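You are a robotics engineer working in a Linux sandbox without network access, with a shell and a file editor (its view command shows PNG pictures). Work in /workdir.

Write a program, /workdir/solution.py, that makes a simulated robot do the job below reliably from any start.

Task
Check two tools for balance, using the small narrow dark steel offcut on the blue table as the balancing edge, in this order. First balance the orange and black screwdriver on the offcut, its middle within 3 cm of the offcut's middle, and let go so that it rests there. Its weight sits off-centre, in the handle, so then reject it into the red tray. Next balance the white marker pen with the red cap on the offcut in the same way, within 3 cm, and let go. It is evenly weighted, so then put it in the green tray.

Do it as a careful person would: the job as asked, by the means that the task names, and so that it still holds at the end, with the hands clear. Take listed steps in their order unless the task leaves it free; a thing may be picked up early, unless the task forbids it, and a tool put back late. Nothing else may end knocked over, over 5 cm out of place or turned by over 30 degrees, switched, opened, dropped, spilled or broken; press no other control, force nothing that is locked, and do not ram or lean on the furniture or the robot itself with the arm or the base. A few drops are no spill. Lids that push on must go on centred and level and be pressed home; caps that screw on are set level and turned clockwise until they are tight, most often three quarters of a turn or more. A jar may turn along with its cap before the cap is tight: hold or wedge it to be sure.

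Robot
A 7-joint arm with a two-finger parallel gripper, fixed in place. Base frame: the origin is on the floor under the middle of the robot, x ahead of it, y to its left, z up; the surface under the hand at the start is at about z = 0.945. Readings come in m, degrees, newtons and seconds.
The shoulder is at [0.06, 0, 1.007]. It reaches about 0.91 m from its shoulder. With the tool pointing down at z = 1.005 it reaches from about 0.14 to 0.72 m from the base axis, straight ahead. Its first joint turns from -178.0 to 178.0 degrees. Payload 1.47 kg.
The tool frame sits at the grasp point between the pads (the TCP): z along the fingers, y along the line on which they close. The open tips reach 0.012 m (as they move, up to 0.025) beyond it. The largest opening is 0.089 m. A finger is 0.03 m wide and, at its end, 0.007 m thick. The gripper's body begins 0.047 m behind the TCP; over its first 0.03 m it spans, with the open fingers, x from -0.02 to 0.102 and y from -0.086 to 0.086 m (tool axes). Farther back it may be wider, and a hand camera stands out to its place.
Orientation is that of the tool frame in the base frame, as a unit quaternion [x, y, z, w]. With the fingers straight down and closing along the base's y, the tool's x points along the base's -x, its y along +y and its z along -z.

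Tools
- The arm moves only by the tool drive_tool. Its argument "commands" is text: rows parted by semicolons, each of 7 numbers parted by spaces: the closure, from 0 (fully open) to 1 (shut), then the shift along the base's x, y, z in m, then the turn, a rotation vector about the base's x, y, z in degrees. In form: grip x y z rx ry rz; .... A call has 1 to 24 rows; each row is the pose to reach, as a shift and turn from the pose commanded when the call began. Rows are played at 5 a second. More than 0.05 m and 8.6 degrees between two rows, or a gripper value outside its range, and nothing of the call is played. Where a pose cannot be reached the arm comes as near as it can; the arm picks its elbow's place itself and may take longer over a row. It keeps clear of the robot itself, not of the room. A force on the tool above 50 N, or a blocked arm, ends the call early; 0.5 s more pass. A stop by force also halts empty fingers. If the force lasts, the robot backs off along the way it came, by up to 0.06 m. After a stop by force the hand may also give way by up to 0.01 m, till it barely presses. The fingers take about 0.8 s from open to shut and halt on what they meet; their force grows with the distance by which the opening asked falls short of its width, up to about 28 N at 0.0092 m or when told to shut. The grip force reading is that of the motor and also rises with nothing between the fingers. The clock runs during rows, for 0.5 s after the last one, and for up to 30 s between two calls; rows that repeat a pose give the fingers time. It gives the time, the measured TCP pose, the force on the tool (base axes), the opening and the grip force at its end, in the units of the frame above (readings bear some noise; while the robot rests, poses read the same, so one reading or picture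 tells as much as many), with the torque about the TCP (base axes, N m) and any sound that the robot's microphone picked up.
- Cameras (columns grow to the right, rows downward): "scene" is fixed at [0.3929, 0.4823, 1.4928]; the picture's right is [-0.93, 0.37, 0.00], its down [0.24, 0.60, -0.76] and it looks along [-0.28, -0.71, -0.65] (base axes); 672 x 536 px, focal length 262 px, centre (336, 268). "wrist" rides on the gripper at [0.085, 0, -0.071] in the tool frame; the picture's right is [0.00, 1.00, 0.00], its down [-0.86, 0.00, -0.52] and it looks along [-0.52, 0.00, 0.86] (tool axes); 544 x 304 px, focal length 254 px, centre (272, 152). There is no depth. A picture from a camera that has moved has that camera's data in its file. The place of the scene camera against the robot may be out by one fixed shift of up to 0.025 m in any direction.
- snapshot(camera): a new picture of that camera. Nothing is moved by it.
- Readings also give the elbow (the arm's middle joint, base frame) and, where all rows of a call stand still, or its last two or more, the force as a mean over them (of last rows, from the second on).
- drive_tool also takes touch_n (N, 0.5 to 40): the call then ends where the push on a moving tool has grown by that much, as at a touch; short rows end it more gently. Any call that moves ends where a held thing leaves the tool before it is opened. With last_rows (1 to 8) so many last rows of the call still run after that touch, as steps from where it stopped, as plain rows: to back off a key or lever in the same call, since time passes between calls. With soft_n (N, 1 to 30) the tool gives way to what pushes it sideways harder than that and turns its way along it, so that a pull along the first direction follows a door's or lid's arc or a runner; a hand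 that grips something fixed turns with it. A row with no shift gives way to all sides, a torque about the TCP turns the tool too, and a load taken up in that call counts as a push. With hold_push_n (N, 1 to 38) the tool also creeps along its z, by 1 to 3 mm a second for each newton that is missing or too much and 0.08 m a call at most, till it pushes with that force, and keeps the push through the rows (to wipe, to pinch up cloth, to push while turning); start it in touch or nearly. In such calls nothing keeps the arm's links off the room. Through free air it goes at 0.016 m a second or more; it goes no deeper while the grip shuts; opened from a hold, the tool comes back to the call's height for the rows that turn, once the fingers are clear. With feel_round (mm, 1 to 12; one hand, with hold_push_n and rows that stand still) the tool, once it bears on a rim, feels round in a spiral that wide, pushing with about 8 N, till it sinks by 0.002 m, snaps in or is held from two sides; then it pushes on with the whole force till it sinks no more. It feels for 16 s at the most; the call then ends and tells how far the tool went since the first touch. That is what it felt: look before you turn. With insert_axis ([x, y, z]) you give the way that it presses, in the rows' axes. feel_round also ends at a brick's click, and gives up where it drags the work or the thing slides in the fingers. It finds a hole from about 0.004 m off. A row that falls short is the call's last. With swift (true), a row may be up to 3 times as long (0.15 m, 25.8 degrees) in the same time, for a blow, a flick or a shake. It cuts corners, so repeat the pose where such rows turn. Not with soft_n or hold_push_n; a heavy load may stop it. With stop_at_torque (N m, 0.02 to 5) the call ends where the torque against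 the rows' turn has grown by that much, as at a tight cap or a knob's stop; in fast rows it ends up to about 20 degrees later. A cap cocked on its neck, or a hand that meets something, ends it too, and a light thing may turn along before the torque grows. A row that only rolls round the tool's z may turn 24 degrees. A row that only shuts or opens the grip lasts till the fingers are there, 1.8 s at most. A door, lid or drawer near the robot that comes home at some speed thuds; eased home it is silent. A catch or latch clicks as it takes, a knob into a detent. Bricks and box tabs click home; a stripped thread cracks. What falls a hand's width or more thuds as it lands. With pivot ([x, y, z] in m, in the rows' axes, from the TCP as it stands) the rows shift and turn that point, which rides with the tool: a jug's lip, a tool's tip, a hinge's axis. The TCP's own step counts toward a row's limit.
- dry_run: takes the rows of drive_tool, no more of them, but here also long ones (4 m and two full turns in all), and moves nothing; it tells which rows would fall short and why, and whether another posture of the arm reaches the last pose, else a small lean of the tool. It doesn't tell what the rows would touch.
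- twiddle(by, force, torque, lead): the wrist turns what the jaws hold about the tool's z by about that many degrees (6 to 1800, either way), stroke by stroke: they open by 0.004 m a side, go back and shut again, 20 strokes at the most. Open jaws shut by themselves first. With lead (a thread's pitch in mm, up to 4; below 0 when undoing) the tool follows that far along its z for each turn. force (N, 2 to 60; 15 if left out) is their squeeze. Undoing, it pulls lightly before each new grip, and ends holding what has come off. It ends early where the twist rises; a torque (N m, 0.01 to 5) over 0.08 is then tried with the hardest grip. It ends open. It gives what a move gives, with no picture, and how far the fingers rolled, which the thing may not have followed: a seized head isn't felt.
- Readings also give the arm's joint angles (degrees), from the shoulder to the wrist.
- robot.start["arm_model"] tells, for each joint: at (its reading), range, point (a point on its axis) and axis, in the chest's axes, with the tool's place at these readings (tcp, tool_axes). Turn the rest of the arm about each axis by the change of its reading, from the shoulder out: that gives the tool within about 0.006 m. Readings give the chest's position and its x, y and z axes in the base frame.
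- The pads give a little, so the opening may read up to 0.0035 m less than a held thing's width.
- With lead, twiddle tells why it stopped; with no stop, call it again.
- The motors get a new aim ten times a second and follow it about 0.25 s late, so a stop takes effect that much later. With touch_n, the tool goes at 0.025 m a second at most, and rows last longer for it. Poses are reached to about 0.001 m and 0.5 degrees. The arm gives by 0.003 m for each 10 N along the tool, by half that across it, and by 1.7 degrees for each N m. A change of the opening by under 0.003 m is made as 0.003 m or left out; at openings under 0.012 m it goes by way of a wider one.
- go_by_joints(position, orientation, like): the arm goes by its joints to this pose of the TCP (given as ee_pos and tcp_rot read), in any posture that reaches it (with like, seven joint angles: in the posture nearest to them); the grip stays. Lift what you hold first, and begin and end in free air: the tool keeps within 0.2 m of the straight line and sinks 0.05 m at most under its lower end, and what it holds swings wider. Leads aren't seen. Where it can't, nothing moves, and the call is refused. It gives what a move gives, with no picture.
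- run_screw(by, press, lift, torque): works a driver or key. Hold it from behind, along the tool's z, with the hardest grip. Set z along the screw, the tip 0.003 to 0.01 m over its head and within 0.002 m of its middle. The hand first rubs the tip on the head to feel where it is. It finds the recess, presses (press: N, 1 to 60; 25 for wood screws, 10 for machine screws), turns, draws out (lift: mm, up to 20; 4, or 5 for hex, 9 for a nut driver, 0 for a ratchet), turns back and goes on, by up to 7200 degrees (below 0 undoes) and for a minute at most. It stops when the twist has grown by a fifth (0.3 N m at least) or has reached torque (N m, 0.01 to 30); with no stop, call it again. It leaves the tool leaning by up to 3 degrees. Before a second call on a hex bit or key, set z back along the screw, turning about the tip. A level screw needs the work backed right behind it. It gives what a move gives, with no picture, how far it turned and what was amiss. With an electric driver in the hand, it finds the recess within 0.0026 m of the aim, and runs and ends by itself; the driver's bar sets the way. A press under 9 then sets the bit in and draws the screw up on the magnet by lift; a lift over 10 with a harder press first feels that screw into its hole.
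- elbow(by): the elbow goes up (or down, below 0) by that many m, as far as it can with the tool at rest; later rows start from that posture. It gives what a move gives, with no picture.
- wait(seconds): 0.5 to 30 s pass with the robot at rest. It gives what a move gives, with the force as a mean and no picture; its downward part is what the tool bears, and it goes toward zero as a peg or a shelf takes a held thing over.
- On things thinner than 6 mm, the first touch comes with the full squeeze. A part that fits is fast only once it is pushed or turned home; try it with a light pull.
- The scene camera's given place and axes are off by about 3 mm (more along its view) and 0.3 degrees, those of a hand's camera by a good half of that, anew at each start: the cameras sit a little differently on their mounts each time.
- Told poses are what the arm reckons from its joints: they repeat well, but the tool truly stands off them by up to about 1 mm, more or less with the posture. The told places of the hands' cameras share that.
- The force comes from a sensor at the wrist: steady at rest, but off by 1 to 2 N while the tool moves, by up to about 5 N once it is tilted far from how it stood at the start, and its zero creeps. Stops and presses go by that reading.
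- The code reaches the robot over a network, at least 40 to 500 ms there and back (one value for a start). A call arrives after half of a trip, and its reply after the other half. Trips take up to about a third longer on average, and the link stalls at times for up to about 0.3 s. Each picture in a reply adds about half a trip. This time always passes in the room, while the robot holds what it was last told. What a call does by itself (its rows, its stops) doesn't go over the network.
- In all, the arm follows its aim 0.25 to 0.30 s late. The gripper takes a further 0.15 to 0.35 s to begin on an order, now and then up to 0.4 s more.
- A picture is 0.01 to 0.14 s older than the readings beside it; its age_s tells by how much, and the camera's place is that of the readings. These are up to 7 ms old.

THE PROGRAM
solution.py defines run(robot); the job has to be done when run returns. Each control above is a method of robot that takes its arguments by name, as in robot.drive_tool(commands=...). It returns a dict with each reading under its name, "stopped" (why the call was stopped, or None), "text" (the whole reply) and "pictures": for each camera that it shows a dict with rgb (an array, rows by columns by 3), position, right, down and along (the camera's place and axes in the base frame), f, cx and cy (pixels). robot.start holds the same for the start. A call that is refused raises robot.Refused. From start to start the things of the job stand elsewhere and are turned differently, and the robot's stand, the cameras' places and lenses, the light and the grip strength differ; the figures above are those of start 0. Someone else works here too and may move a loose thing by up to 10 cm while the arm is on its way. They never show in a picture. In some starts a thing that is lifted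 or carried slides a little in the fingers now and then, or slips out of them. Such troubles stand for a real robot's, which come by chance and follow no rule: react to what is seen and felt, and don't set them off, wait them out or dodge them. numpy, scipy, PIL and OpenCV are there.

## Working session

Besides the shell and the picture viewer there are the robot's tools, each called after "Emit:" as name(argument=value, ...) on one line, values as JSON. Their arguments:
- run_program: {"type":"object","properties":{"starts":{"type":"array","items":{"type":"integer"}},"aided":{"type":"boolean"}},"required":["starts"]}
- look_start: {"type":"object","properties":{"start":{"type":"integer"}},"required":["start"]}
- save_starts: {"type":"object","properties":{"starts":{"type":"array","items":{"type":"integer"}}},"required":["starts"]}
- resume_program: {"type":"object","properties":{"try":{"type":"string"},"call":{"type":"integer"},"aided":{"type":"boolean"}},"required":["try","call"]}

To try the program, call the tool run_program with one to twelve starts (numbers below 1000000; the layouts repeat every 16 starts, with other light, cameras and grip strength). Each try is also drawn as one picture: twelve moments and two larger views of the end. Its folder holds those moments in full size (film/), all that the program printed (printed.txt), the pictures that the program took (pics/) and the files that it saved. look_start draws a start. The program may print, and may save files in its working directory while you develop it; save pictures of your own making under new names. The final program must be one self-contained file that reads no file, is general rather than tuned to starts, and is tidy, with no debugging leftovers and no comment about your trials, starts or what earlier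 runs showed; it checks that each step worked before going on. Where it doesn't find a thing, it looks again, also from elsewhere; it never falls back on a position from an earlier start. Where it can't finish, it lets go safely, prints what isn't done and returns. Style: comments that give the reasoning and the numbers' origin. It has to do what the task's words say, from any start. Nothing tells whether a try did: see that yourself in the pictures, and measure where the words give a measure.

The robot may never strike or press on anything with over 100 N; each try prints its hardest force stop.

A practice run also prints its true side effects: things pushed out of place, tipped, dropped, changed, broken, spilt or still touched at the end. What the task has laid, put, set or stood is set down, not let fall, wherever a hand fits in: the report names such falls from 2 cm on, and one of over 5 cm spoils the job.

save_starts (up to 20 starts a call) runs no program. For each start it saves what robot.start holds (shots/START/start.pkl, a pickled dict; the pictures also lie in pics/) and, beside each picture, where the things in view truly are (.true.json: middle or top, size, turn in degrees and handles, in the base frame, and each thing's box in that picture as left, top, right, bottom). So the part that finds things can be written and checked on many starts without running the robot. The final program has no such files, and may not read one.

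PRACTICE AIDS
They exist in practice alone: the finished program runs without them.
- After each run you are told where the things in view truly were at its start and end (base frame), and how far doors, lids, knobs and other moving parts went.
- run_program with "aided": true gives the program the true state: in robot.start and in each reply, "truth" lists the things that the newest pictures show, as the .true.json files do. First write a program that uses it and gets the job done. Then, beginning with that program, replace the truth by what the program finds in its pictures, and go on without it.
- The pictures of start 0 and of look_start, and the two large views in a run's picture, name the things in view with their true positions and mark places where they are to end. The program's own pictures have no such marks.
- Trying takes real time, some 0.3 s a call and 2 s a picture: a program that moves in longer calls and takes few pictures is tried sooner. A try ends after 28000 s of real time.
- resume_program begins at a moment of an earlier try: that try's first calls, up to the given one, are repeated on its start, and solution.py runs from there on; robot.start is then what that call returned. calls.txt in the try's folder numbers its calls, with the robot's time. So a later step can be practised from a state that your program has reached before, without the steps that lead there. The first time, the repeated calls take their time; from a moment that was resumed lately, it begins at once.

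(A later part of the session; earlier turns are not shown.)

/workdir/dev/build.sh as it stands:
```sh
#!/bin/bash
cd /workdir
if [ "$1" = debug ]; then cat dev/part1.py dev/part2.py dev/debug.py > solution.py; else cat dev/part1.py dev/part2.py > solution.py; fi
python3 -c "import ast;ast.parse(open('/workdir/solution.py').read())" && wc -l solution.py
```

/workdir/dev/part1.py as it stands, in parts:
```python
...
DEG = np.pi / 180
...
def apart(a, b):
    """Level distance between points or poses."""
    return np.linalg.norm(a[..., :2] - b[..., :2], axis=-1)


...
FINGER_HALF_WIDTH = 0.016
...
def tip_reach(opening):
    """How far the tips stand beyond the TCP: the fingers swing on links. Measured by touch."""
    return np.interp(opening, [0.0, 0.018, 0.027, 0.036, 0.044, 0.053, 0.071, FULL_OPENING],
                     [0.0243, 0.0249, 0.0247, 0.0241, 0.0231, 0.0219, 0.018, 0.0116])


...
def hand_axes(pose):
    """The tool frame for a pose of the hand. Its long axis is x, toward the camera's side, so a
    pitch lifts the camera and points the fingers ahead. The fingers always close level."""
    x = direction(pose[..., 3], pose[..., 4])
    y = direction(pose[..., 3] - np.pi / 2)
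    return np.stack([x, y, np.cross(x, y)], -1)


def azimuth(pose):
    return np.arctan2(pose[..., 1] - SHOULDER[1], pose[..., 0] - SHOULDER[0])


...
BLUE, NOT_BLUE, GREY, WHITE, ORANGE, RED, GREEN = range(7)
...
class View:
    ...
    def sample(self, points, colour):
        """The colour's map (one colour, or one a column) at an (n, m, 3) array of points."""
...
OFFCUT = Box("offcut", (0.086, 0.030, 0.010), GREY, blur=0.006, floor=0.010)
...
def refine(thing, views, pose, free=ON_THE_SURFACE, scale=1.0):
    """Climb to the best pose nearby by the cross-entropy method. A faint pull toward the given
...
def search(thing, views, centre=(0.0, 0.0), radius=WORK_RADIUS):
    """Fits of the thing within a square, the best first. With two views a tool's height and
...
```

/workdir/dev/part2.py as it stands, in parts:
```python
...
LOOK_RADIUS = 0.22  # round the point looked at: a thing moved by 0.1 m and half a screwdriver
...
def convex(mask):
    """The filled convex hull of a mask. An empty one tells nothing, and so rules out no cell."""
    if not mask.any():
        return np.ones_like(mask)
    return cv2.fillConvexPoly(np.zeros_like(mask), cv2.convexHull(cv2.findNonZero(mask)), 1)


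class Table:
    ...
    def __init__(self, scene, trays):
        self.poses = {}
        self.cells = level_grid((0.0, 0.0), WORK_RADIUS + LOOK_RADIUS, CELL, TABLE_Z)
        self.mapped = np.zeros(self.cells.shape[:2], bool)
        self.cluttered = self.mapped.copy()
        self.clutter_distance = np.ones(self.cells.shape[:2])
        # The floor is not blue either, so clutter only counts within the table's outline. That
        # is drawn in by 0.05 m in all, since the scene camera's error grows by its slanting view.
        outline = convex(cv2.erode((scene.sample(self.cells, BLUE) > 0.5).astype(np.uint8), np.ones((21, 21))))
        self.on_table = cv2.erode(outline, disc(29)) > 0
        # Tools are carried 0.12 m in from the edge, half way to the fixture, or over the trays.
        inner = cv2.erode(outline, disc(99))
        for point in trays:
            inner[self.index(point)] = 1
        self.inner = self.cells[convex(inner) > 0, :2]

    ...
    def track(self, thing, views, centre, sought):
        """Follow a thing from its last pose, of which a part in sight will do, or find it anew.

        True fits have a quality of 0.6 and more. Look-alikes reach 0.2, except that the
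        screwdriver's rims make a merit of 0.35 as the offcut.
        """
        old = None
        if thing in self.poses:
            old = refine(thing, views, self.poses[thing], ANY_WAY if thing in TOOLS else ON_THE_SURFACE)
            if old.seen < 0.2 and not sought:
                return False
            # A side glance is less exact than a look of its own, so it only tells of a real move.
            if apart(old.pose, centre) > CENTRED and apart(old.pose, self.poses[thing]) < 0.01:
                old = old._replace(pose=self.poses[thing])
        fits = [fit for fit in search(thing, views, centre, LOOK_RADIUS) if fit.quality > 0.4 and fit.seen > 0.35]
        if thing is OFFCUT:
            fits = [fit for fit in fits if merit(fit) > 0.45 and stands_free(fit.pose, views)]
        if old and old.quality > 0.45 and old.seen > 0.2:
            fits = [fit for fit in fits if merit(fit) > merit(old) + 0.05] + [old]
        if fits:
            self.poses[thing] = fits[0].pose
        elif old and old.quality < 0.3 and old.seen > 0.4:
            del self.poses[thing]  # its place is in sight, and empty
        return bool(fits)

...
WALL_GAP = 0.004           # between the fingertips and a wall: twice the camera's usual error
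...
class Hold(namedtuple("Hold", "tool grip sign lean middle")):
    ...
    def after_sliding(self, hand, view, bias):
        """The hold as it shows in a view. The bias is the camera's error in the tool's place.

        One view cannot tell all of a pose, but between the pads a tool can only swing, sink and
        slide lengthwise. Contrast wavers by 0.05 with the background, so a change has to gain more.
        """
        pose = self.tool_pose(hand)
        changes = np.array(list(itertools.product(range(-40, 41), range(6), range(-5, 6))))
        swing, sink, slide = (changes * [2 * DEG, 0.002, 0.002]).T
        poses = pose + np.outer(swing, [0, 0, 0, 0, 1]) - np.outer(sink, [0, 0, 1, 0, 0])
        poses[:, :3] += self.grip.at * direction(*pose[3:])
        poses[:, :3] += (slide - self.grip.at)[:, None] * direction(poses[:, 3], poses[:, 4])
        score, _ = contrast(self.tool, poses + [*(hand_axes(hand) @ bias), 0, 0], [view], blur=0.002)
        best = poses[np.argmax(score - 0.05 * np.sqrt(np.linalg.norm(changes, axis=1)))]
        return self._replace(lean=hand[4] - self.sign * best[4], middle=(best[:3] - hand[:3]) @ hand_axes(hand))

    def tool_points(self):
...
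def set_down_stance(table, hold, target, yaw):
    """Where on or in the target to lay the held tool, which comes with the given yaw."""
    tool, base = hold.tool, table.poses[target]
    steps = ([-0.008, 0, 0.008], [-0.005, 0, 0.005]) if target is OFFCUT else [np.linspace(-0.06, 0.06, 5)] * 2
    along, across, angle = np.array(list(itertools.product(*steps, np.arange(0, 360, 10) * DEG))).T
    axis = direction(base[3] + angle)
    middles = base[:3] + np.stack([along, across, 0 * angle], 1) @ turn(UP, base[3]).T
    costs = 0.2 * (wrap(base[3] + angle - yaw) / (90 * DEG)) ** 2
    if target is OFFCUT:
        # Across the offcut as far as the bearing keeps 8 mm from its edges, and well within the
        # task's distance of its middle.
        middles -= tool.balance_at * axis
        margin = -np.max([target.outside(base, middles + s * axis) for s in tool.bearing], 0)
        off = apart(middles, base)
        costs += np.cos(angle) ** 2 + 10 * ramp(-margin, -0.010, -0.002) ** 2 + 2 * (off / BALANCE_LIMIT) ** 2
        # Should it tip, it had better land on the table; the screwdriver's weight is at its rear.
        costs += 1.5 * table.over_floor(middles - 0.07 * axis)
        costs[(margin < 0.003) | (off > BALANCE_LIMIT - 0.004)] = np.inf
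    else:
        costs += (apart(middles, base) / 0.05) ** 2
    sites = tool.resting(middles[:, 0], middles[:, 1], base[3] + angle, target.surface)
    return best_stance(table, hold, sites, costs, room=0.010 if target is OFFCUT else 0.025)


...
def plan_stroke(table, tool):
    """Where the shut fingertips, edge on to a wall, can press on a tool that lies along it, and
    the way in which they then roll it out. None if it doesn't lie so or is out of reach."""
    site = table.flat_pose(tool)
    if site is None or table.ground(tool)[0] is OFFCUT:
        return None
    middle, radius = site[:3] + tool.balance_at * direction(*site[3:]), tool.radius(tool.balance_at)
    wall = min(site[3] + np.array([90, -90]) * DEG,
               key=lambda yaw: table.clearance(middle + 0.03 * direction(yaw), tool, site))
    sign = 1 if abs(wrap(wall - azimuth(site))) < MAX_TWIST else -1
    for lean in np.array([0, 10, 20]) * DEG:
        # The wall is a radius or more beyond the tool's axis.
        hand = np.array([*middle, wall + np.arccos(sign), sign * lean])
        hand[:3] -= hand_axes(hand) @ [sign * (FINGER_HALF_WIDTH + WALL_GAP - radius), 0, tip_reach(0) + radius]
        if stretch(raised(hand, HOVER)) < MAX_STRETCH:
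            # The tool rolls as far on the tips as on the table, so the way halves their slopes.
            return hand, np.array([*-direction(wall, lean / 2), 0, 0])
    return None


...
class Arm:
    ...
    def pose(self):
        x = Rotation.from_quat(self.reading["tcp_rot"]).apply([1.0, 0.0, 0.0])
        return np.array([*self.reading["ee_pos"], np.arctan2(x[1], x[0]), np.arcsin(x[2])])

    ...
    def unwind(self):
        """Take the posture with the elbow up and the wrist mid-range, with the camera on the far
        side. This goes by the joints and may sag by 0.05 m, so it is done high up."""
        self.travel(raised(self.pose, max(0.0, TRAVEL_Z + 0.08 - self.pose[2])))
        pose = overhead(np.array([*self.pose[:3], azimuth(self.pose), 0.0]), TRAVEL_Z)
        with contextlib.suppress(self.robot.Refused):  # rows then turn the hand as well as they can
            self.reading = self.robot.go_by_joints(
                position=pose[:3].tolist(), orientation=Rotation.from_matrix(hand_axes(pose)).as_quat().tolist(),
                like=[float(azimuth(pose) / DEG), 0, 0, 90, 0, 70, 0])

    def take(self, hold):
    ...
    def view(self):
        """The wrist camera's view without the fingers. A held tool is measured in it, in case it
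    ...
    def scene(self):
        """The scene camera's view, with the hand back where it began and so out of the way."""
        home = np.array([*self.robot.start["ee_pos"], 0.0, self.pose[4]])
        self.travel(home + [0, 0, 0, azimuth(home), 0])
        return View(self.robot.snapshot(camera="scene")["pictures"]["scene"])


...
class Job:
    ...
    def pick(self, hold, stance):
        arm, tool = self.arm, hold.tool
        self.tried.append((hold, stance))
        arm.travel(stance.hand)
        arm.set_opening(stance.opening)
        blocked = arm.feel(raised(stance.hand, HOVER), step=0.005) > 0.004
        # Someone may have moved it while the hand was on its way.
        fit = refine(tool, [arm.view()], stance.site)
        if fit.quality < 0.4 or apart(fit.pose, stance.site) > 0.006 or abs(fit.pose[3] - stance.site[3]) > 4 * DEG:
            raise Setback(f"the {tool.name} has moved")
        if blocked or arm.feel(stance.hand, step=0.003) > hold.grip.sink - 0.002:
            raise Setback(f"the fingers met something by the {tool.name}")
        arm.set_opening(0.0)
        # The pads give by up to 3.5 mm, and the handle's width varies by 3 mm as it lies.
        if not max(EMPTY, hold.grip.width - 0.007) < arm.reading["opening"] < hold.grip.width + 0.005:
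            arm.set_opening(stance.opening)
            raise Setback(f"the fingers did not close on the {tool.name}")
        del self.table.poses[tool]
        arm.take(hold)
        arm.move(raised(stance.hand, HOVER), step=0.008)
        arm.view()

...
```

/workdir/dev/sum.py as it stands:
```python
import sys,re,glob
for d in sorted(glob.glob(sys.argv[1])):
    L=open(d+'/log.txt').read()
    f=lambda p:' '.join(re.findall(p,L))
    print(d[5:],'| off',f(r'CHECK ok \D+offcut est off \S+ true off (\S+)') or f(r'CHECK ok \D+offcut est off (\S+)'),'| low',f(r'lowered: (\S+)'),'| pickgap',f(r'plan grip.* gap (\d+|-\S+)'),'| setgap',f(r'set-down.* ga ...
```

Emit:
run_program(starts=[71,51,20,31,11,26,17,61], aided=true)

```text
start 71: the program ran to its end; ended at 302 s after 151 calls; force stops 0; side effects: none; picture: runs/033_start71/film.png
truly, at the start (base frame, m): cross screwdriver middle [0.655, 0.061, 0.96], turned -135.0 degrees; steel offcut middle [0.477, -0.137, 0.95], turned 18.0 degrees; red scrap tray middle [0.325, -0.361, 0.975], turned -150.0 degrees; marker pen middle [0.616, -0.104, 0.954], turned -135.0 degrees; green finished work tray middle [0.592, -0.596, 0.965], turned 124.0 degrees
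truly, at the end (base frame, m): cross screwdriver middle [0.327, -0.362, 0.964], turned 160.0 degrees; steel offcut middle [0.477, -0.137, 0.95], turned 17.0 degrees; red scrap tray middle [0.325, -0.361, 0.975], turned -150.0 degrees; marker pen middle [0.575, -0.568, 0.958], turned 134.0 degrees; green finished work tray middle [0.592, -0.596, 0.965], turned 124.0 degrees

start 51: the program ran to its end; ended at 276 s after 153 calls; force stops 0; side effects: none; picture: runs/033_start51/film.png
truly, at the start (base frame, m): cross screwdriver middle [0.584, -0.151, 0.96], turned -135.0 degrees; steel offcut middle [0.636, 0.027, 0.95], turned -7.0 degrees; red scrap tray middle [0.269, -0.339, 0.975], turned -135.0 degrees; marker pen middle [0.466, -0.101, 0.954], turned -135.0 degrees; green finished work tray middle [0.504, -0.585, 0.965], turned -107.0 degrees; flange nut middle [0.634, -0.322, 0.99], turned -135.0 degrees
truly, at the end (base frame, m): cross screwdriver middle [0.267, -0.342, 0.964], turned 175.0 degrees; steel offcut middle [0.637, 0.027, 0.95], turned -7.0 degrees; red scrap tray middle [0.269, -0.339, 0.975], turned -135.0 degrees; marker pen middle [0.505, -0.585, 0.958], turned 133.0 degrees; green finished work tray middle [0.504, -0.585, 0.965], turned -107.0 degrees; flange nut middle [0.704, -0.393, 0.99], turned -135.0 degrees

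start 20: the program ran to its end; ended at 271 s after 152 calls; force stops 0; side effects: none; picture: runs/033_start20/film.png
truly, at the start (base frame, m): cross screwdriver middle [0.725, 0.211, 0.96], turned -135.0 degrees; steel offcut middle [0.461, -0.018, 0.95], turned 95.0 degrees; red scrap tray middle [0.243, -0.328, 0.975], turned -49.0 degrees; marker pen middle [0.658, -0.08, 0.954], turned -135.0 degrees; green finished work tray middle [0.565, -0.604, 0.965], turned 153.0 degrees; flange nut middle [0.634, -0.322, 0.99], turned -135.0 degrees; flange nut middle [0.704, -0.393, 0.99], turned -135.0 degrees; clamp bar middle [0.767, -0.189, 0.978], turned -135.0 degrees; steel coupon middle [0.775, -0.198, 0.971], turned -135.0 degrees
truly, at the end (base frame, m): cross screwdriver middle [0.241, -0.326, 0.964], turned 172.0 degrees; steel offcut middle [0.461, -0.018, 0.95], turned 96.0 degrees; red scrap tray middle [0.243, -0.328, 0.975], turned -49.0 degrees; marker pen middle [0.54, -0.587, 0.958], turned 144.0 degrees; green finished work tray middle [0.565, -0.604, 0.965], turned 153.0 degrees; flange nut middle [0.634, -0.322, 0.99], turned -135.0 degrees; flange nut middle [0.704, -0.393, 0.99], turned -135.0 degrees; clamp bar middle [0.767, -0.189, 0.978], turned -135.0 degrees; steel clamping fixture middle [0.802, -0.225, 0.976], turned -135.0 degrees; steel coupon middle [0.828, -0.251, 0.971], turned -135.0 degrees
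truly, parts that move: cover glass drawer slides from 0 (shut) to 82 (open) mm: -0 at the start, -0 to -0 on the way, -0 at the end

start 31: the program ran to its end; ended at 335 s after 172 calls; force stops 0; side effects: none; picture: runs/033_start31/film.png
truly, at the start (base frame, m): cross screwdriver middle [0.525, 0.024, 0.96], turned -135.0 degrees; steel offcut middle [0.357, -0.098, 0.95], turned -112.0 degrees; red scrap tray middle [0.244, -0.302, 0.975], turned -130.0 degrees; marker pen middle [0.454, -0.147, 0.954], turned -135.0 degrees; green finished work tray middle [0.512, -0.581, 0.965], turned -100.0 degrees; flange nut middle [0.634, -0.322, 0.99], turned -135.0 degrees
truly, at the end (base frame, m): cross screwdriver middle [0.24, -0.298, 0.964], turned 100.0 degrees; steel offcut middle [0.357, -0.098, 0.95], turned -112.0 degrees; red scrap tray middle [0.244, -0.302, 0.975], turned -130.0 degrees; marker pen middle [0.512, -0.579, 0.958], turned 130.0 degrees; green finished work tray middle [0.512, -0.581, 0.965], turned -100.0 degrees; flange nut middle [0.634, -0.322, 0.99], turned -135.0 degrees; flange nut middle [0.704, -0.393, 0.99], turned -135.0 degrees; clamp bar middle [0.767, -0.189, 0.978], turned -135.0 degrees
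screwdriver to offcut: the screwdriver has moved

start 11: the program ran to its end; ended at 260 s after 174 calls; force stops 0; side effects: none; picture: runs/033_start11/film.png
truly, at the start (base frame, m): cross screwdriver middle [0.638, 0.072, 0.96], turned -135.0 degrees; steel offcut middle [0.522, -0.103, 0.95], turned 75.0 degrees; red scrap tray middle [0.269, -0.339, 0.975], turned -135.0 degrees; marker pen middle [0.529, 0.026, 0.954], turned -135.0 degrees; green finished work tray middle [0.448, -0.558, 0.965], turned 51.0 degrees; flange nut middle [0.634, -0.322, 0.99], turned -135.0 degrees; clamp bar middle [0.767, -0.189, 0.978], turned -135.0 degrees; steel coupon middle [0.775, -0.198, 0.971], turned -135.0 degrees
truly, at the end (base frame, m): cross screwdriver middle [0.265, -0.342, 0.964], turned 175.0 degrees; steel offcut middle [0.522, -0.103, 0.95], turned 75.0 degrees; red scrap tray middle [0.269, -0.339, 0.975], turned -135.0 degrees; marker pen middle [0.448, -0.558, 0.957], turned 131.0 degrees; green finished work tray middle [0.448, -0.558, 0.965], turned 51.0 degrees; flange nut middle [0.634, -0.322, 0.99], turned -135.0 degrees; flange nut middle [0.704, -0.393, 0.99], turned -135.0 degrees
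marker pen to offcut: the marker pen slipped out of the fingers

start 26: the program ran to its end; ended at 277 s after 153 calls; force stops 0; side effects: none; picture: runs/033_start26/film.png
truly, at the start (base frame, m): cross screwdriver middle [0.513, -0.143, 0.96], turned -135.0 degrees; steel offcut middle [0.373, -0.417, 0.95], turned -133.0 degrees; red scrap tray middle [0.258, -0.329, 0.975], turned -135.0 degrees; marker pen middle [0.631, 0.045, 0.954], turned -135.0 degrees; green finished work tray middle [0.477, -0.643, 0.965], turned -134.0 degrees; flange nut middle [0.563, -0.393, 0.99], turned -135.0 degrees
truly, at the end (base frame, m): cross screwdriver middle [0.259, -0.329, 0.964], turned 33.0 degrees; steel offcut middle [0.373, -0.417, 0.95], turned -133.0 degrees; red scrap tray middle [0.258, -0.329, 0.975], turned -135.0 degrees; marker pen middle [0.477, -0.642, 0.958], turned 127.0 degrees; green finished work tray middle [0.477, -0.643, 0.965], turned -134.0 degrees; flange nut middle [0.563, -0.393, 0.99], turned -135.0 degrees; flange nut middle [0.634, -0.464, 0.99], turned -135.0 degrees; clamp bar middle [0.696, -0.26, 0.978], turned -135.0 degrees; steel coupon middle [0.705, -0.269, 0.971], turned -135.0 degrees; steel clamping fixture middle [0.731, -0.296, 0.976], turned -135.0 degrees; steel coupon middle [0.758, -0.322, 0.971], turned -135.0 degrees; clamp bar middle [0.767, -0.331, 0.978], turned -135.0 degrees

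start 17: the program ran to its end; ended at 307 s after 191 calls; force stops 0; side effects: none; picture: runs/033_start17/film.png
truly, at the start (base frame, m): cross screwdriver middle [0.706, 0.095, 0.96], turned -135.0 degrees; steel offcut middle [0.388, -0.078, 0.95], turned 100.0 degrees; red scrap tray middle [0.214, -0.302, 0.975], turned 33.0 degrees; marker pen middle [0.625, 0.116, 0.954], turned -135.0 degrees; green finished work tray middle [0.451, -0.492, 0.965], turned -39.0 degrees; flange nut middle [0.598, -0.287, 0.99], turned -135.0 degrees; flange nut middle [0.669, -0.358, 0.99], turned -135.0 degrees; clamp bar middle [0.731, -0.154, 0.978], turned -135.0 degrees; steel coupon middle [0.74, -0.163, 0.971], turned -135.0 degrees
truly, at the end (base frame, m): cross screwdriver middle [0.215, -0.301, 0.964], turned 82.0 degrees; steel offcut middle [0.388, -0.078, 0.95], turned 100.0 degrees; red scrap tray middle [0.214, -0.302, 0.975], turned 33.0 degrees; marker pen middle [0.449, -0.493, 0.958], turned 151.0 degrees; green finished work tray middle [0.451, -0.492, 0.965], turned -39.0 degrees; flange nut middle [0.598, -0.287, 0.99], turned -135.0 degrees; flange nut middle [0.669, -0.358, 0.99], turned -135.0 degrees; clamp bar middle [0.731, -0.154, 0.978], turned -135.0 degrees; steel coupon middle [0.74, -0.163, 0.971], turned -135.0 degrees; steel clamping fixture middle [0.767, -0.189, 0.976], turned -135.0 degrees; steel coupon middle [0.793, -0.216, 0.971], turned -135.0 degrees; clamp bar middle [0.802, -0.225, 0.978], turned -135.0 degrees
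truly, parts that move: cover glass drawer slides from 0 (shut) to 82 (open) mm: -0 at the start, -0 to -0 on the way, -0 at the end
screwdriver to offcut: the screwdriver slipped out of the fingers
marker pen to offcut: the marker pen has moved

start 61: the program ran to its end; ended at 288 s after 171 calls; force stops 0; side effects: none; picture: runs/033_start61/film.png
truly, at the start (base frame, m): cross screwdriver middle [0.825, 0.089, 0.96], turned -135.0 degrees; steel offcut middle [0.552, -0.143, 0.95], turned -137.0 degrees; red scrap tray middle [0.289, -0.303, 0.975], turned -52.0 degrees; marker pen middle [0.56, 0.013, 0.954], turned -135.0 degrees; green finished work tray middle [0.467, -0.563, 0.965], turned -39.0 degrees
truly, at the end (base frame, m): cross screwdriver middle [0.288, -0.299, 0.964], turned 157.0 degrees; steel offcut middle [0.552, -0.143, 0.95], turned -137.0 degrees; red scrap tray middle [0.289, -0.303, 0.975], turned -52.0 degrees; marker pen middle [0.441, -0.544, 0.957], turned 152.0 degrees; green finished work tray middle [0.467, -0.563, 0.965], turned -39.0 degrees; flange nut middle [0.634, -0.322, 0.99], turned -135.0 degrees; flange nut middle [0.704, -0.393, 0.99], turned -135.0 degrees
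truly, parts that move: cover glass drawer slides from 0 (shut) to 82 (open) mm: -0 at the start, -0 to -0 on the way, -0 at the end
screwdriver to red tray: the screwdriver slipped out of the fingers
```

```bash
cd /workdir; python3 dev/sum.py 'runs/033_*'; grep -h -e carry -e CHECK -e "stop:" runs/033_*/log.txt | grep -v "force on the tool changed" | cut -c1-170
```

```text
033_start11 | off 14.3 1.0 | low 0.4 0.5 -0.2 0.0 | pickgap 32 40 52 28 82 | setgap 40 24 52 52 38 | grips -0.015 -0.015 0.000 0.000 0.000 | F  |  
033_start17 | off 14.2 2.2 | low 0.0 -0.4 -0.1 0.6 | pickgap 23 19 58 89 137 64 | setgap 53 24 64 49 | grips -0.015 -0.015 -0.015 0.000 0.000 0.000 | F  |  
033_start20 | off 12.7 5.7 | low 1.0 0.5 0.0 2.3 | pickgap 124 192 4 148 | setgap 150 34 136 28 | grips -0.015 -0.015 0.000 0.000 | F  |  
033_start26 | off 11.4 8.9 | low -0.2 0.0 0.5 0.0 | pickgap 54 4 86 4 | setgap 4 27 6 36 | grips -0.047 -0.047 0.000 0.000 | F  |  
033_start31 | off 13.6 2.2 | low 0.1 0.8 0.3 0.0 | pickgap 98 158 32 58 21 | setgap 19 24 29 47 | grips -0.015 -0.015 -0.015 0.000 0.000 | F  |  
033_start51 | off 11.7 2.2 | low -0.2 0.8 -0.6 0.2 | pickgap 8 77 97 69 | setgap 43 24 81 43 | grips 0.022 -0.015 0.000 0.000 | F  |  
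033_start61 | off 13.2 11.4 | low -1.5 0.9 -0.5 2.5 | pickgap 8 26 30 79 39 | setgap 22 35 14 28 | grips 0.022 -0.015 -0.015 0.000 0.000 | F  |  
033_start71 | off 11.2 1.4 | low 0.6 0.5 -0.6 0.7 | pickgap 82 61 14 47 | setgap 11 24 48 28 | grips -0.015 -0.015 0.000 0.000 | F  |  
[ 28  46.9] carry 39 39 39 39 39 39 39 39 39 39 39 40 40
[ 43  69.0] CHECK ok screwdriver offcut est off 12.4 true off 14.3 z 0.9700 tilt 0.0
[ 63  98.4] carry 40 47 62 77 77 77 77 76 78 81 81 81 81 81 81 81 81 81 81
[ 78 125.1] CHECK ok screwdriver red tray est off 2.8 true off 5.0 z 0.9640 tilt 0.0
[ 98 151.8] carry 30 32 33 34 35 36 37 38 40 40
[ 99 154.1]   stop: stopped in row 8: the held thing left the tool; the commanded pose is  z 1.0106 F [0.0, -0.1, 0.2]
[120 180.4] carry 31 33 35 36 38 40 40
[135 201.8] CHECK ok marker pen offcut est off 1.5 true off 1.0 z 0.9630 tilt 36.0
[155 230.7] carry 40 40 40 40 39 46 61 76 76 76 76 76 76 76 72 72 72 72 57 52 52 52 52 52 52
[171 255.3] CHECK ok marker pen green tray est off 1.3 true off 0.0 z 0.9570 tilt 36.0
[ 27  46.7]   stop: stopped in row 4: the held thing left the tool; the commanded pose is  z 1.0055 F [0.3, -0.5, 0.2]
[ 48  81.2] carry 39 50 65 80 81 81 81 80 83 85 85 86 86 86 86 86 86 86 85 74 59
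[ 63 108.0] CHECK ok screwdriver offcut est off 12.4 true off 14.2 z 0.9700 tilt 22.0
[ 83 139.0] carry 40 41 56 71 78 81 81 81 81 81 81 81 81 81 81 81
[ 98 164.7] CHECK ok screwdriver red tray est off 1.3 true off 1.4 z 0.9640 tilt 22.0
[138 221.9] carry 30 31 31 32 33 33 34 35 35 36 37 37 38 38 39 40 40
[153 245.6] CHECK ok marker pen offcut est off 1.2 true off 2.2 z 0.9630 tilt 180.0
[173 275.8] carry 40 40 46 61 76 77 77 77 77 77 72 72 72 72 72 72 72 57 52 52 52 52
[188 301.6] CHECK ok marker pen green tray est off 2.7 true off 2.2 z 0.9580 tilt 179.0
[ 28  51.2] carry 39 39 51 66 81 81 81 81 81 83 85 86 86 86 86 86 84 69 54 40
[ 43  78.5] CHECK ok screwdriver offcut est off 11.2 true off 12.7 z 0.9700 tilt 0.0
[ 63 113.5] carry 40 40 40 39 46 61 76 76 76 76 76 76 78 80 81 81 81 81 81 81 81
[ 78 142.3] CHECK ok screwdriver red tray est off 3.4 true off 2.8 z 0.9640 tilt 0.0
[ 98 174.8] carry 35 35 32 33 34 35 36 37 38 39 40 40
[113 199.5] CHECK ok marker pen offcut est off 4.4 true off 5.7 z 0.9640 tilt 0.0
[133 234.1] carry 40 40 40 40 40 39 39 39 39 54 69 76 77 77 77 76 77 77 77 77 77 77 77 62 52 52 52 52 52 52 52
[149 264.6] CHECK ok marker pen green tray est off 30.7 true off 30.2 z 0.9580 tilt 18.0
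[ 28  55.1] carry 41 52 64 64 64 68 68 68 68 68 68 72 82 97 103 103 106 106 106 106 106 106 106 106 106 106 106 106 103 103 103
[ 44  89.2] CHECK ok screwdriver offcut est off 8.0 true off 11.4 z 0.9700 tilt 0.0
[ 64 119.7] carry 51 62 73 84 95 106 106 106 106 106 106 106 106 106 106
[ 79 149.3] CHECK ok screwdriver red tray est off 3.1 true off 1.0 z 0.9640 tilt 0.0
[ 99 180.4] carry 30 30 31 31 32 32 32 33 33 33 34 34 34 42 57 72 72 72 72 72 72 72 72 72 72 71 71 71
[115 211.9] CHECK ok marker pen offcut est off 8.7 true off 8.9 z 0.9640 tilt 0.0
[135 244.8] carry 50 61 71 71 56 41 52 52 52 52 52 52 52 52 52 52 52 52 52
[150 270.8] CHECK ok marker pen green tray est off 0.6 true off 1.0 z 0.9580 tilt 0.0
[ 48  96.4] carry 39 39 39 39 39 39 39 39 39 39 39 39 39 39 39 39 49 64 64
[ 63 126.9] CHECK ok screwdriver offcut est off 10.7 true off 13.6 z 0.9700 tilt 0.0
[ 83 164.3] carry 50 60 70 80 81 81 81 81 81 81 81 81 81 81 81 81 81
[ 98 194.4] CHECK ok screwdriver red tray est off 1.2 true off 5.7 z 0.9640 tilt 0.0
[118 229.5] carry 30 31 32 33 34 35 36 38 39 40 40
[133 255.4] CHECK ok marker pen offcut est off 0.8 true off 2.2 z 0.9640 tilt 0.0
[153 293.6] carry 39 39 48 63 72 72 72 72 72 72 72 72 72 72 72 72 57 51 52 52 52 52 52 52 52 52 52
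[169 327.3] CHECK ok marker pen green tray est off 0.8 true off 2.0 z 0.9580 tilt 0.0
[ 28  54.5] carry 41 53 64 76 76 76 76 76 76 76 76 76 76 76
[ 43  80.9] CHECK ok screwdriver offcut est off 10.8 true off 11.7 z 0.9700 tilt 0.0
[ 63 116.0] carry 39 39 39 51 66 81 81 81 81 81 81 81 81 80 83 83 83 80 80 81 81 81 81 81 81 81 81
[ 79 145.6] CHECK ok screwdriver red tray est off 1.4 true off 3.6 z 0.9640 tilt 0.0
[ 99 178.0] carry 30 31 32 33 34 35 36 37 38 39 40 40
[114 203.6] CHECK ok marker pen offcut est off 1.8 true off 2.2 z 0.9640 tilt 0.0
[134 239.5] carry 40 40 40 39 39 39 39 39 38 38 47 62 77 77 77 77 77 77 77 77 77 77 76 68 53 52 52 52 52 52 52 52 52
[150 269.2] CHECK ok marker pen green tray est off 0.8 true off 1.0 z 0.9580 tilt 0.0
[ 28  48.9] carry 41 53 64 76 76 76 76 76 76 76 76 76 76 76 76 76 76 76 76 76 76 76 76
[ 43  77.1] CHECK ok screwdriver offcut est off 12.0 true off 13.2 z 0.9700 tilt 0.0
[ 62 109.0]   stop: stopped in row 4: the held thing left the tool; the commanded pose is  z 1.0139 F [-0.2, 0.1, 0.2]
[ 83 141.9] carry 41 47 62 77 77 77 77 78 78 81 81 81 81 81 81 81 81
[ 98 168.8] CHECK ok screwdriver red tray est off 1.9 true off 4.1 z 0.9640 tilt 22.0
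[118 198.8] carry 31 32 34 35 36 37 38 40 40
[133 222.8] CHECK ok marker pen offcut est off 11.0 true off 11.4 z 0.9620 tilt 72.0
[153 253.3] carry 39 39 39 46 61 76 76 76 76 76 76 76 72 72 72 72 72 72 57 52 52 52 52
[168 281.9] CHECK ok marker pen green tray est off 31.4 true off 32.2 z 0.9570 tilt 54.0
[ 28  58.6] carry 39 39 39 39 39 39 39 39 39 39 39 39 39 39 40 40
[ 43  87.6] CHECK ok screwdriver offcut est off 7.7 true off 11.2 z 0.9700 tilt 0.0
[ 63 124.1] carry 49 59 74 75 78 80 80 81 81 81 81 81 81 81 81 81
[ 78 155.0] CHECK ok screwdriver red tray est off 11.5 true off 2.2 z 0.9640 tilt 0.0
[ 98 192.7] carry 30 31 32 32 33 34 34 35 35 36 37 37 38 38 39 40 40
[113 222.9] CHECK ok marker pen offcut est off 3.0 true off 1.4 z 0.9640 tilt 0.0
[133 262.2] carry 39 39 39 39 39 53 68 76 77 77 77 76 76 76 74 72 72 72 63 52 52 52 52 52
[148 294.4] CHECK ok marker pen green tray est off 28.6 true off 32.8 z 0.9580 tilt 0.0
```

```bash
cd /workdir; sed -n '/marker pen -> offcut/,$p' runs/033_start61/log.txt | grep -v "  look" | cut -c1-170; sed -n '/marker pen -> offcut/,/CHECK/p' runs/033_start26/log.txt | grep -v "  look" | cut -c1-170
```

```text
[ 99 171.3] === transfer marker pen -> offcut
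[105 178.3] located offcut (0.550 -0.141 0.9500 yaw 43 pitch 0.0) err along 0.6 lat -2.8 z 0.0 yaw 0.3 (tilt 0.0)
[109 182.9] located marker pen (0.559 0.014 0.9546 yaw -135 pitch 0.2) err along 0.3 lat -1.2 z 0.6 yaw -0.2 (tilt 0.0)
[109 182.9] plan grip 0.000 sign -1 lean 0 cost 0.1 open 0.0360 (0.559 0.014 0.9727 yaw 45 pitch 0.0) gap 79.9
[118 198.8]   TRUE middle [ 0.366 -1.487 18.9  ] foot/top [0.974, 0.995]
[118 198.8]   held: middle [ 0.   0.  18.9] lean 0.0 open 0.0168 err along 0.4 lat 1.5 z 0.0 yaw -0.3 (tilt 5.0)
[118 198.8] picked; opening 0.0168 force 28.0 q [-22   5  24 106  -2  70 -42]
[118 198.8] set-down cost 0.6 open 0.0360 rel 140 off 0.0 gap 14.0
[118 198.8] carry 31 32 34 35 36 37 38 40 40
[121 203.0]   TRUE middle [ 0.315 -1.387 18.899] foot/top [0.984, 1.004]
[121 203.0]   held: middle [-0.  -0.  18.9] lean 0.0 open 0.0168 err along 0.3 lat 1.4 z 0.0 yaw 0.1 (tilt 5.0)
[124 209.6]   stop: stopped in row 11: the force on the tool changed by as much as was ask z 0.9822 F [0.0, 0.3, 0.0]
[124 209.6] lowered: -0.5 mm high (0.550 -0.141 0.9638 yaw -177 pitch 0.0) q [-29   7  14 106  -2  67 -19]
[133 222.8] located marker pen (0.547 -0.131 0.9638 yaw -177 pitch -0.4) err along 1.5 lat -1.4 z 1.8 yaw -0.6 (tilt 72.0)
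[133 222.8] CHECK ok marker pen offcut est off 11.0 true off 11.4 z 0.9620 tilt 72.0
[134 225.2] === transfer marker pen -> green tray
[140 232.6] located green tray (0.464 -0.560 0.9650 yaw 142 pitch 0.0) err along -3.9 lat 0.6 z 0.0 yaw 0.7 (tilt 0.0)
[144 238.9] located marker pen (0.548 -0.131 0.9637 yaw -177 pitch -0.5) err along 1.3 lat -1.3 z 1.7 yaw -0.6 (tilt 72.0)
[144 238.9] plan grip 0.000 sign -1 lean 12 cost 0.2 open 0.0360 (0.545 -0.131 0.9855 yaw 3 pitch 12.0) gap 39.2
[153 253.3]   TRUE middle [-1.402 -0.295 23.424] foot/top [0.979, 1.004]
[153 253.3]   held: middle [-1.571 -0.    21.833] lean 12.0 open 0.0168 err along 0.5 lat 0.3 z 1.5 yaw -0.7 (tilt 71.0)
[153 253.3] picked; opening 0.0168 force 27.3 q [-26  -4   9 116   6  56 -23]
[153 253.3] set-down cost 0.4 open 0.0360 rel 10 off 30.0 gap 28.3
[153 253.3] carry 39 39 39 46 61 76 76 76 76 76 76 76 72 72 72 72 72 72 57 52 52 52 52
[156 262.3]   TRUE middle [-1.265 -0.195 24.457] foot/top [0.969, 1.0]
[156 262.3]   held: middle [-1.571  0.    21.833] lean 12.0 open 0.0168 err along 0.8 lat 0.2 z 2.5 yaw -0.2 (tilt 72.0)
[159 268.5]   stop: stopped in row 10: the force on the tool changed by as much as was ask z 0.9820 F [0.4, -0.7, 0.6]
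[159 268.5] lowered: 2.5 mm high (0.441 -0.541 0.9578 yaw 152 pitch 0.0) q [-51  29  -8  78  11  62 -33]
[168 281.9] located marker pen (0.440 -0.543 0.9577 yaw 152 pitch -0.0) err along 1.8 lat -0.6 z 0.7 yaw -0.3 (tilt 54.0)
[168 281.9] CHECK ok marker pen green tray est off 31.4 true off 32.2 z 0.9570 tilt 54.0
[171 287.7] end, cpu 28
[ 80 151.7] === transfer marker pen -> offcut
[ 86 157.3] located offcut (0.372 -0.416 0.9500 yaw 47 pitch 0.0) err along -0.0 lat -1.0 z 0.0 yaw 0.2 (tilt 0.0)
[ 90 164.3] located marker pen (0.631 0.045 0.9566 yaw -136 pitch 0.7) err along 0.2 lat -0.2 z 2.6 yaw -0.5 (tilt 0.0)
[ 90 164.3] plan grip 0.000 sign -1 lean 12 cost 0.2 open 0.0360 (0.629 0.043 0.9755 yaw 44 pitch 12.0) gap 86.1
[ 99 180.4]   TRUE middle [-1.935 -2.078 21.886] foot/top [0.975, 0.993]
[ 99 180.4]   held: middle [-1.571 -0.    21.833] lean 12.0 open 0.0168 err along -0.3 lat 2.1 z 0.1 yaw -0.6 (tilt 0.0)
[ 99 180.4] picked; opening 0.0168 force 27.5 q [-14  12  17 100   6  60 -44]
[ 99 180.4] set-down cost 3.8 open 0.0300 rel -170 off 9.4 gap 6.3
[ 99 180.4] carry 30 30 31 31 32 32 32 33 33 33 34 34 34 42 57 72 72 72 72 72 72 72 72 72 72 71 71 71
[103 190.2]   TRUE middle [-2.124 -1.69  21.112] foot/top [0.984, 1.003]
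[103 190.2]   held: middle [-1.571  0.    21.833] lean 12.0 open 0.0168 err along -0.7 lat 1.7 z -0.6 yaw 0.1 (tilt 1.0)
[106 196.7]   stop: stopped in row 11: the force on the tool changed by as much as was ask z 0.9860 F [0.2, 0.4, 0.4]
[106 196.7] lowered: 0.5 mm high (0.371 -0.426 0.9638 yaw -123 pitch 0.0) q [ -52   15   -8   95   13   76 -121]
[115 211.9] located marker pen (0.370 -0.424 0.9665 yaw -124 pitch 0.7) err along -1.0 lat 0.5 z 2.5 yaw -0.6 (tilt 0.0)
[115 211.9] CHECK ok marker pen offcut est off 8.7 true off 8.9 z 0.9640 tilt 0.0
```

View /workdir/runs/033_start61/film.png

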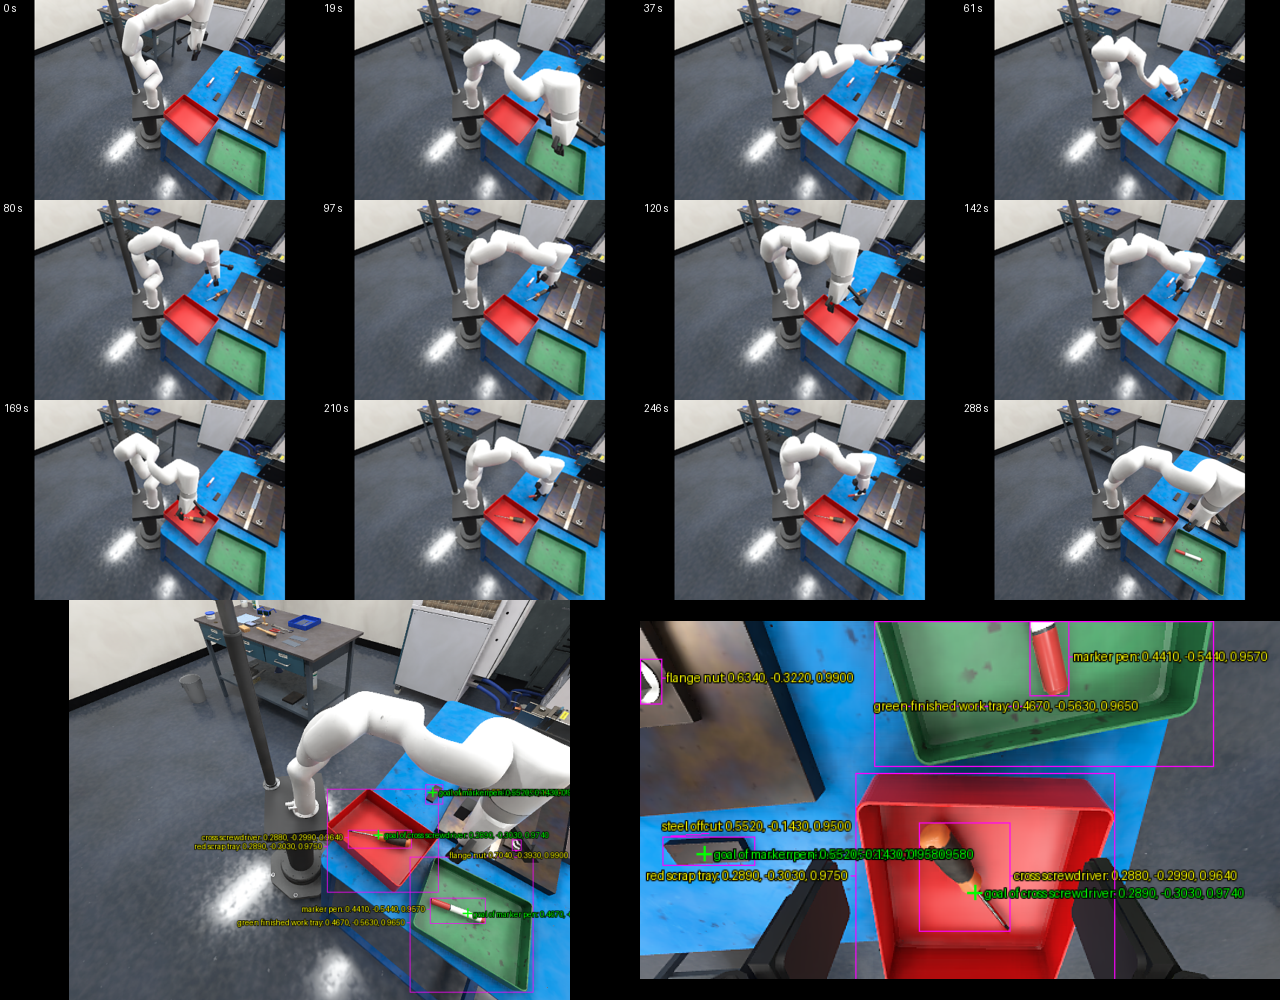

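```bash
cd /workdir; cp dev/part1.py dev/part1_v4.py; cp dev/part2.py dev/part2_v4.py; dev/build.sh; awk 'length>110 {print FILENAME": "FNR": "length}' dev/part1.py dev/part2.py; python3 -m pyflakes solution.py 2>&1 | head; python3 - <<'EOF'
import ast,re,collections
src=open('/workdir/solution.py').read()
t=ast.parse(src)
names=[]
for n in ast.walk(t):
    if isinstance(n,(ast.FunctionDef,ast.ClassDef)): names.append(n.name)
    if isinstance(n,ast.Name) and isinstance(n.ctx,ast.Store): names.append(n.id)
    if isinstance(n,ast.Attribute) and isinstance(n.ctx,ast.Store): names.append(n.attr)
    if isinstance(n,ast.arg): names.append(n.arg)
for n in sorted(set(names)):
    if len(re.findall(r'\b'+n+r'\b',src))<2: print('once',n)
EOF
grep -n -i -e "start" -e trial -e "earlier" -e " run" solution.py | head -40
```

```text
1115 solution.py
dev/part2.py: 31: 111
dev/part2.py: 84: 114
dev/part2.py: 199: 112
dev/part2.py: 239: 111
dev/part2.py: 299: 112
dev/part2.py: 412: 113
dev/part2.py: 524: 116
python3.13: No module named pyflakes
211:    """A square of level points; rows run along y and columns along x."""
241:        for start, end, colour, count, borders in bands:
242:            for s in np.linspace(start, end, 2 * count + 1)[1::2]:
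245:                rows += [(end if sign > 0 else start, a * DEG, sign, colour) for a in (-45, -15, 15, 45)]
762:def line(start, goal, step):
763:    """The hand's poses after the start on a straight way, at most that step and 7 degrees apart.
765:    start, goal = start.copy(), goal.copy()
766:    start[3], goal[3] = (azimuth(pose) + twist(pose) for pose in (start, goal))
767:    change = goal - start
769:    return np.linspace(start, goal, count + 1)[1:]
772:def plan_carry(table, hold, start, goal):
774:    runs as low as it can, since a tool that falls a hand's width may bounce off the table."""
775:    straight = line(start, goal, CARRY_STEP)
777:    way = np.vstack([start, line(start, bend, CARRY_STEP), line(bend, goal, CARRY_STEP)])
786:    return np.vstack([line(start, way[0], 0.012), *way[1:]])
800:        self.robot, self.reading = robot, robot.start
885:        home = np.array([*self.robot.start["ee_pos"], 0.0, self.pose[4]])
912:        scene = View(robot.start["pictures"]["scene"])
988:        which must not run off its top, so a stroke uses a share of their reach over it. The shares
1107:def run(robot):
```

```bash
cd /workdir; grep -r "TRUTH moved" runs/*/log.txt | cut -c1-140; echo; grep -rh "has moved\|slipped" runs/*/printed.txt | sort | uniq -c; ls runs | wc -l
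```

```text
runs/010_start10/log.txt:[177 271.9] TRUTH moved red tray [-0.055  0.029  0.     0.192]
runs/010_start10/log.txt:[183 279.1] TRUTH moved offcut [-0.055  0.013  0.     1.134]
runs/010_start10/log.txt:[192 291.2] TRUTH moved red tray [-0.046  0.018  0.     0.122]
runs/011_start10/log.txt:[ 39  72.5] TRUTH moved red tray [-0.002  0.002  0.     0.   ]
runs/016_start16/log.txt:[ 41  83.0] TRUTH moved red tray [ 0.029 -0.01   0.     0.017]
runs/017_start9/log.txt:[ 37  61.0] TRUTH moved red tray [-0.002 -0.002  0.     0.   ]
runs/017_start9/log.txt:[ 44  77.2] TRUTH moved red tray [-0.008 -0.007  0.     0.   ]

      4 marker pen to green tray: the marker pen slipped out of the fingers
      7 marker pen to offcut: the marker pen has moved
      6 marker pen to offcut: the marker pen slipped out of the fingers
      9 screwdriver to offcut: the screwdriver has moved
     13 screwdriver to offcut: the screwdriver slipped out of the fingers
      5 screwdriver to red tray: the screwdriver has moved
      9 screwdriver to red tray: the screwdriver slipped out of the fingers
105
```

```bash
cd /workdir; python3 - <<'EOF'
s=open('dev/part2.py').read()
def rep(a,b):
    global s
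    assert s.count(a)==1,(a,s.count(a))
    s=s.replace(a,b)
rep('''        outline = convex(cv2.erode((scene.sample(self.cells, BLUE) > 0.5).astype(np.uint8), np.ones((21, 21))))
''','''        blue = (scene.sample(self.cells, BLUE) > 0.5).astype(np.uint8)
        outline = convex(cv2.erode(blue, np.ones((21, 21))))
''')
rep('''        fits = [fit for fit in search(thing, views, centre, LOOK_RADIUS) if fit.quality > 0.4 and fit.seen > 0.35]
''','''        fits = search(thing, views, centre, LOOK_RADIUS)
        fits = [fit for fit in fits if fit.quality > 0.4 and fit.seen > 0.35]
''')
rep('''        return self._replace(lean=hand[4] - self.sign * best[4], middle=(best[:3] - hand[:3]) @ hand_axes(hand))
''','''        middle = (best[:3] - hand[:3]) @ hand_axes(hand)
        return self._replace(lean=hand[4] - self.sign * best[4], middle=middle)
''')
rep('''    steps = ([-0.008, 0, 0.008], [-0.005, 0, 0.005]) if target is OFFCUT else [np.linspace(-0.06, 0.06, 5)] * 2
    along, across, angle = np.array(list(itertools.product(*steps, np.arange(0, 360, 10) * DEG))).T
''','''    shifts = [np.linspace(-0.06, 0.06, 5)] * 2
    if target is OFFCUT:
        shifts = [(-0.008, 0, 0.008), (-0.005, 0, 0.005)]
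    along, across, angle = np.array(list(itertools.product(*shifts, tool.yaws))).T
''')
rep('''        # The wall is a radius or more beyond the tool's axis.
        hand = np.array([*middle, wall + np.arccos(sign), sign * lean])
        hand[:3] -= hand_axes(hand) @ [sign * (FINGER_HALF_WIDTH + WALL_GAP - radius), 0, tip_reach(0) + radius]
''','''        hand = np.array([*middle, wall + np.arccos(sign), sign * lean])
        hand[:3] -= hand_axes(hand) @ [sign * aside, 0, tip_reach(0) + radius]
''')
rep('''    for lean in np.array([0, 10, 20]) * DEG:
''','''    aside = FINGER_HALF_WIDTH + WALL_GAP - radius  # the wall is a radius or more beyond the axis
    for lean in np.array([0, 10, 20]) * DEG:
''')
rep('''        with contextlib.suppress(self.robot.Refused):  # rows then turn the hand as well as they can
            self.reading = self.robot.go_by_joints(
                position=pose[:3].tolist(), orientation=Rotation.from_matrix(hand_axes(pose)).as_quat().tolist(),
                like=[float(azimuth(pose) / DEG), 0, 0, 90, 0, 70, 0])
''','''        orientation = Rotation.from_matrix(hand_axes(pose)).as_quat().tolist()
        with contextlib.suppress(self.robot.Refused):  # rows then turn the hand as well as they can
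            self.reading = self.robot.go_by_joints(position=pose[:3].tolist(), orientation=orientation,
                                                   like=[float(azimuth(pose) / DEG), 0, 0, 90, 0, 70, 0])
''')
rep('''        # Someone may have moved it while the hand was on its way.
        fit = refine(tool, [arm.view()], stance.site)
        if fit.quality < 0.4 or apart(fit.pose, stance.site) > 0.006 or abs(fit.pose[3] - stance.site[3]) > 4 * DEG:
''','''        # Someone may have moved it while the hand was on its way. The fingers have up to 9 mm a side.
        fit = refine(tool, [arm.view()], stance.site)
        turned = abs(fit.pose[3] - stance.site[3])
        if fit.quality < 0.4 or apart(fit.pose, stance.site) > 0.006 or turned > 4 * DEG:
''')
open('dev/part2.py','w').write(s)
EOF
awk 'length>110 {print FILENAME": "FNR": "length}' dev/part1.py dev/part2.py; awk 'length>100' dev/part1.py dev/part2.py | wc -l; dev/build.sh debug
```

```text
32
1216 solution.py
```

```bash
cd /workdir; grep -r "screwdriver to red tray: the screwdriver has moved" runs/*/printed.txt | cut -d: -f1 | uniq -c; for d in $(grep -rl "screwdriver to red tray: the screwdriver has moved" runs/*/printed.txt | xargs -n1 dirname | tail -2); do echo $d; grep -B3 -A4 "has moved" $d/log.txt | grep -v "  look" | cut -c1-150 | head -30; done
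```

```text
      5 runs/012_start16/printed.txt
runs/012_start16
[ 58 102.2] located screwdriver (0.445 0.000 0.9697 yaw -163 pitch -3.9) err along -1.5 lat 0.5 z -0.3 yaw -1.0 (tilt 0.0)
[ 58 102.2] plan grip -0.015 sign -1 lean 0 cost 1.3 open 0.0460 (0.458 0.004 0.9732 yaw 17 pitch 3.0) gap 6.4
[ 62 110.9] SETBACK the screwdriver has moved
[ 64 115.0] === transfer screwdriver -> red tray
[ 70 122.9] located red tray (0.246 -0.339 0.9750 yaw 29 pitch 0.0) err along -0.9 lat -1.1 z 0.0 yaw 0.3 (tilt 0.0)
[ 74 130.0] located screwdriver (0.445 0.000 0.9694 yaw -163 pitch -4.0) err along -1.7 lat 0.4 z -0.6 yaw -1.0 (tilt 0.0)
[ 74 130.0] plan grip -0.015 sign -1 lean 0 cost 1.3 open 0.0460 (0.458 0.004 0.9732 yaw 17 pitch 3.0) gap 6.4
[ 78 138.8] SETBACK the screwdriver has moved
[ 80 142.7] === transfer screwdriver -> red tray
[ 86 150.5] located red tray (0.246 -0.340 0.9750 yaw 29 pitch 0.0) err along -1.0 lat -1.2 z 0.0 yaw 0.2 (tilt 0.0)
[ 90 157.6] located screwdriver (0.444 0.000 0.9698 yaw -163 pitch -3.6) err along -1.4 lat 0.4 z -0.2 yaw -0.9 (tilt 0.0)
[ 90 157.6] plan grip -0.015 sign -1 lean 0 cost 1.3 open 0.0460 (0.458 0.004 0.9732 yaw 17 pitch 3.0) gap 6.4
[ 94 166.2] SETBACK the screwdriver has moved
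[ 96 170.1] === transfer screwdriver -> red tray
[102 177.8] located red tray (0.246 -0.339 0.9750 yaw 29 pitch 0.0) err along -0.7 lat -1.2 z 0.0 yaw 0.3 (tilt 0.0)
[106 185.2] located screwdriver (0.445 0.000 0.9698 yaw -163 pitch -3.9) err along -1.6 lat 0.5 z -0.2 yaw -1.0 (tilt 0.0)
[106 185.2] plan grip -0.015 sign -1 lean 0 cost 1.3 open 0.0460 (0.458 0.004 0.9732 yaw 17 pitch 3.0) gap 6.4
[110 193.8] SETBACK the screwdriver has moved
[112 197.6] === transfer screwdriver -> red tray
[118 205.5] located red tray (0.246 -0.339 0.9750 yaw 29 pitch 0.0) err along -0.8 lat -1.1 z 0.0 yaw 0.3 (tilt 0.0)
[122 212.7] located screwdriver (0.444 -0.000 0.9697 yaw -163 pitch -3.7) err along -1.3 lat 0.4 z -0.3 yaw -0.9 (tilt 0.0)
[122 212.7] plan grip -0.015 sign -1 lean 0 cost 1.3 open 0.0460 (0.458 0.004 0.9732 yaw 17 pitch 3.0) gap 6.4
[126 221.7] SETBACK the screwdriver has moved
[128 225.6] === transfer screwdriver -> red tray
[134 233.4] located red tray (0.246 -0.339 0.9750 yaw 29 pitch 0.0) err along -0.8 lat -1.2 z 0.0 yaw 0.2 (tilt 0.0)
```

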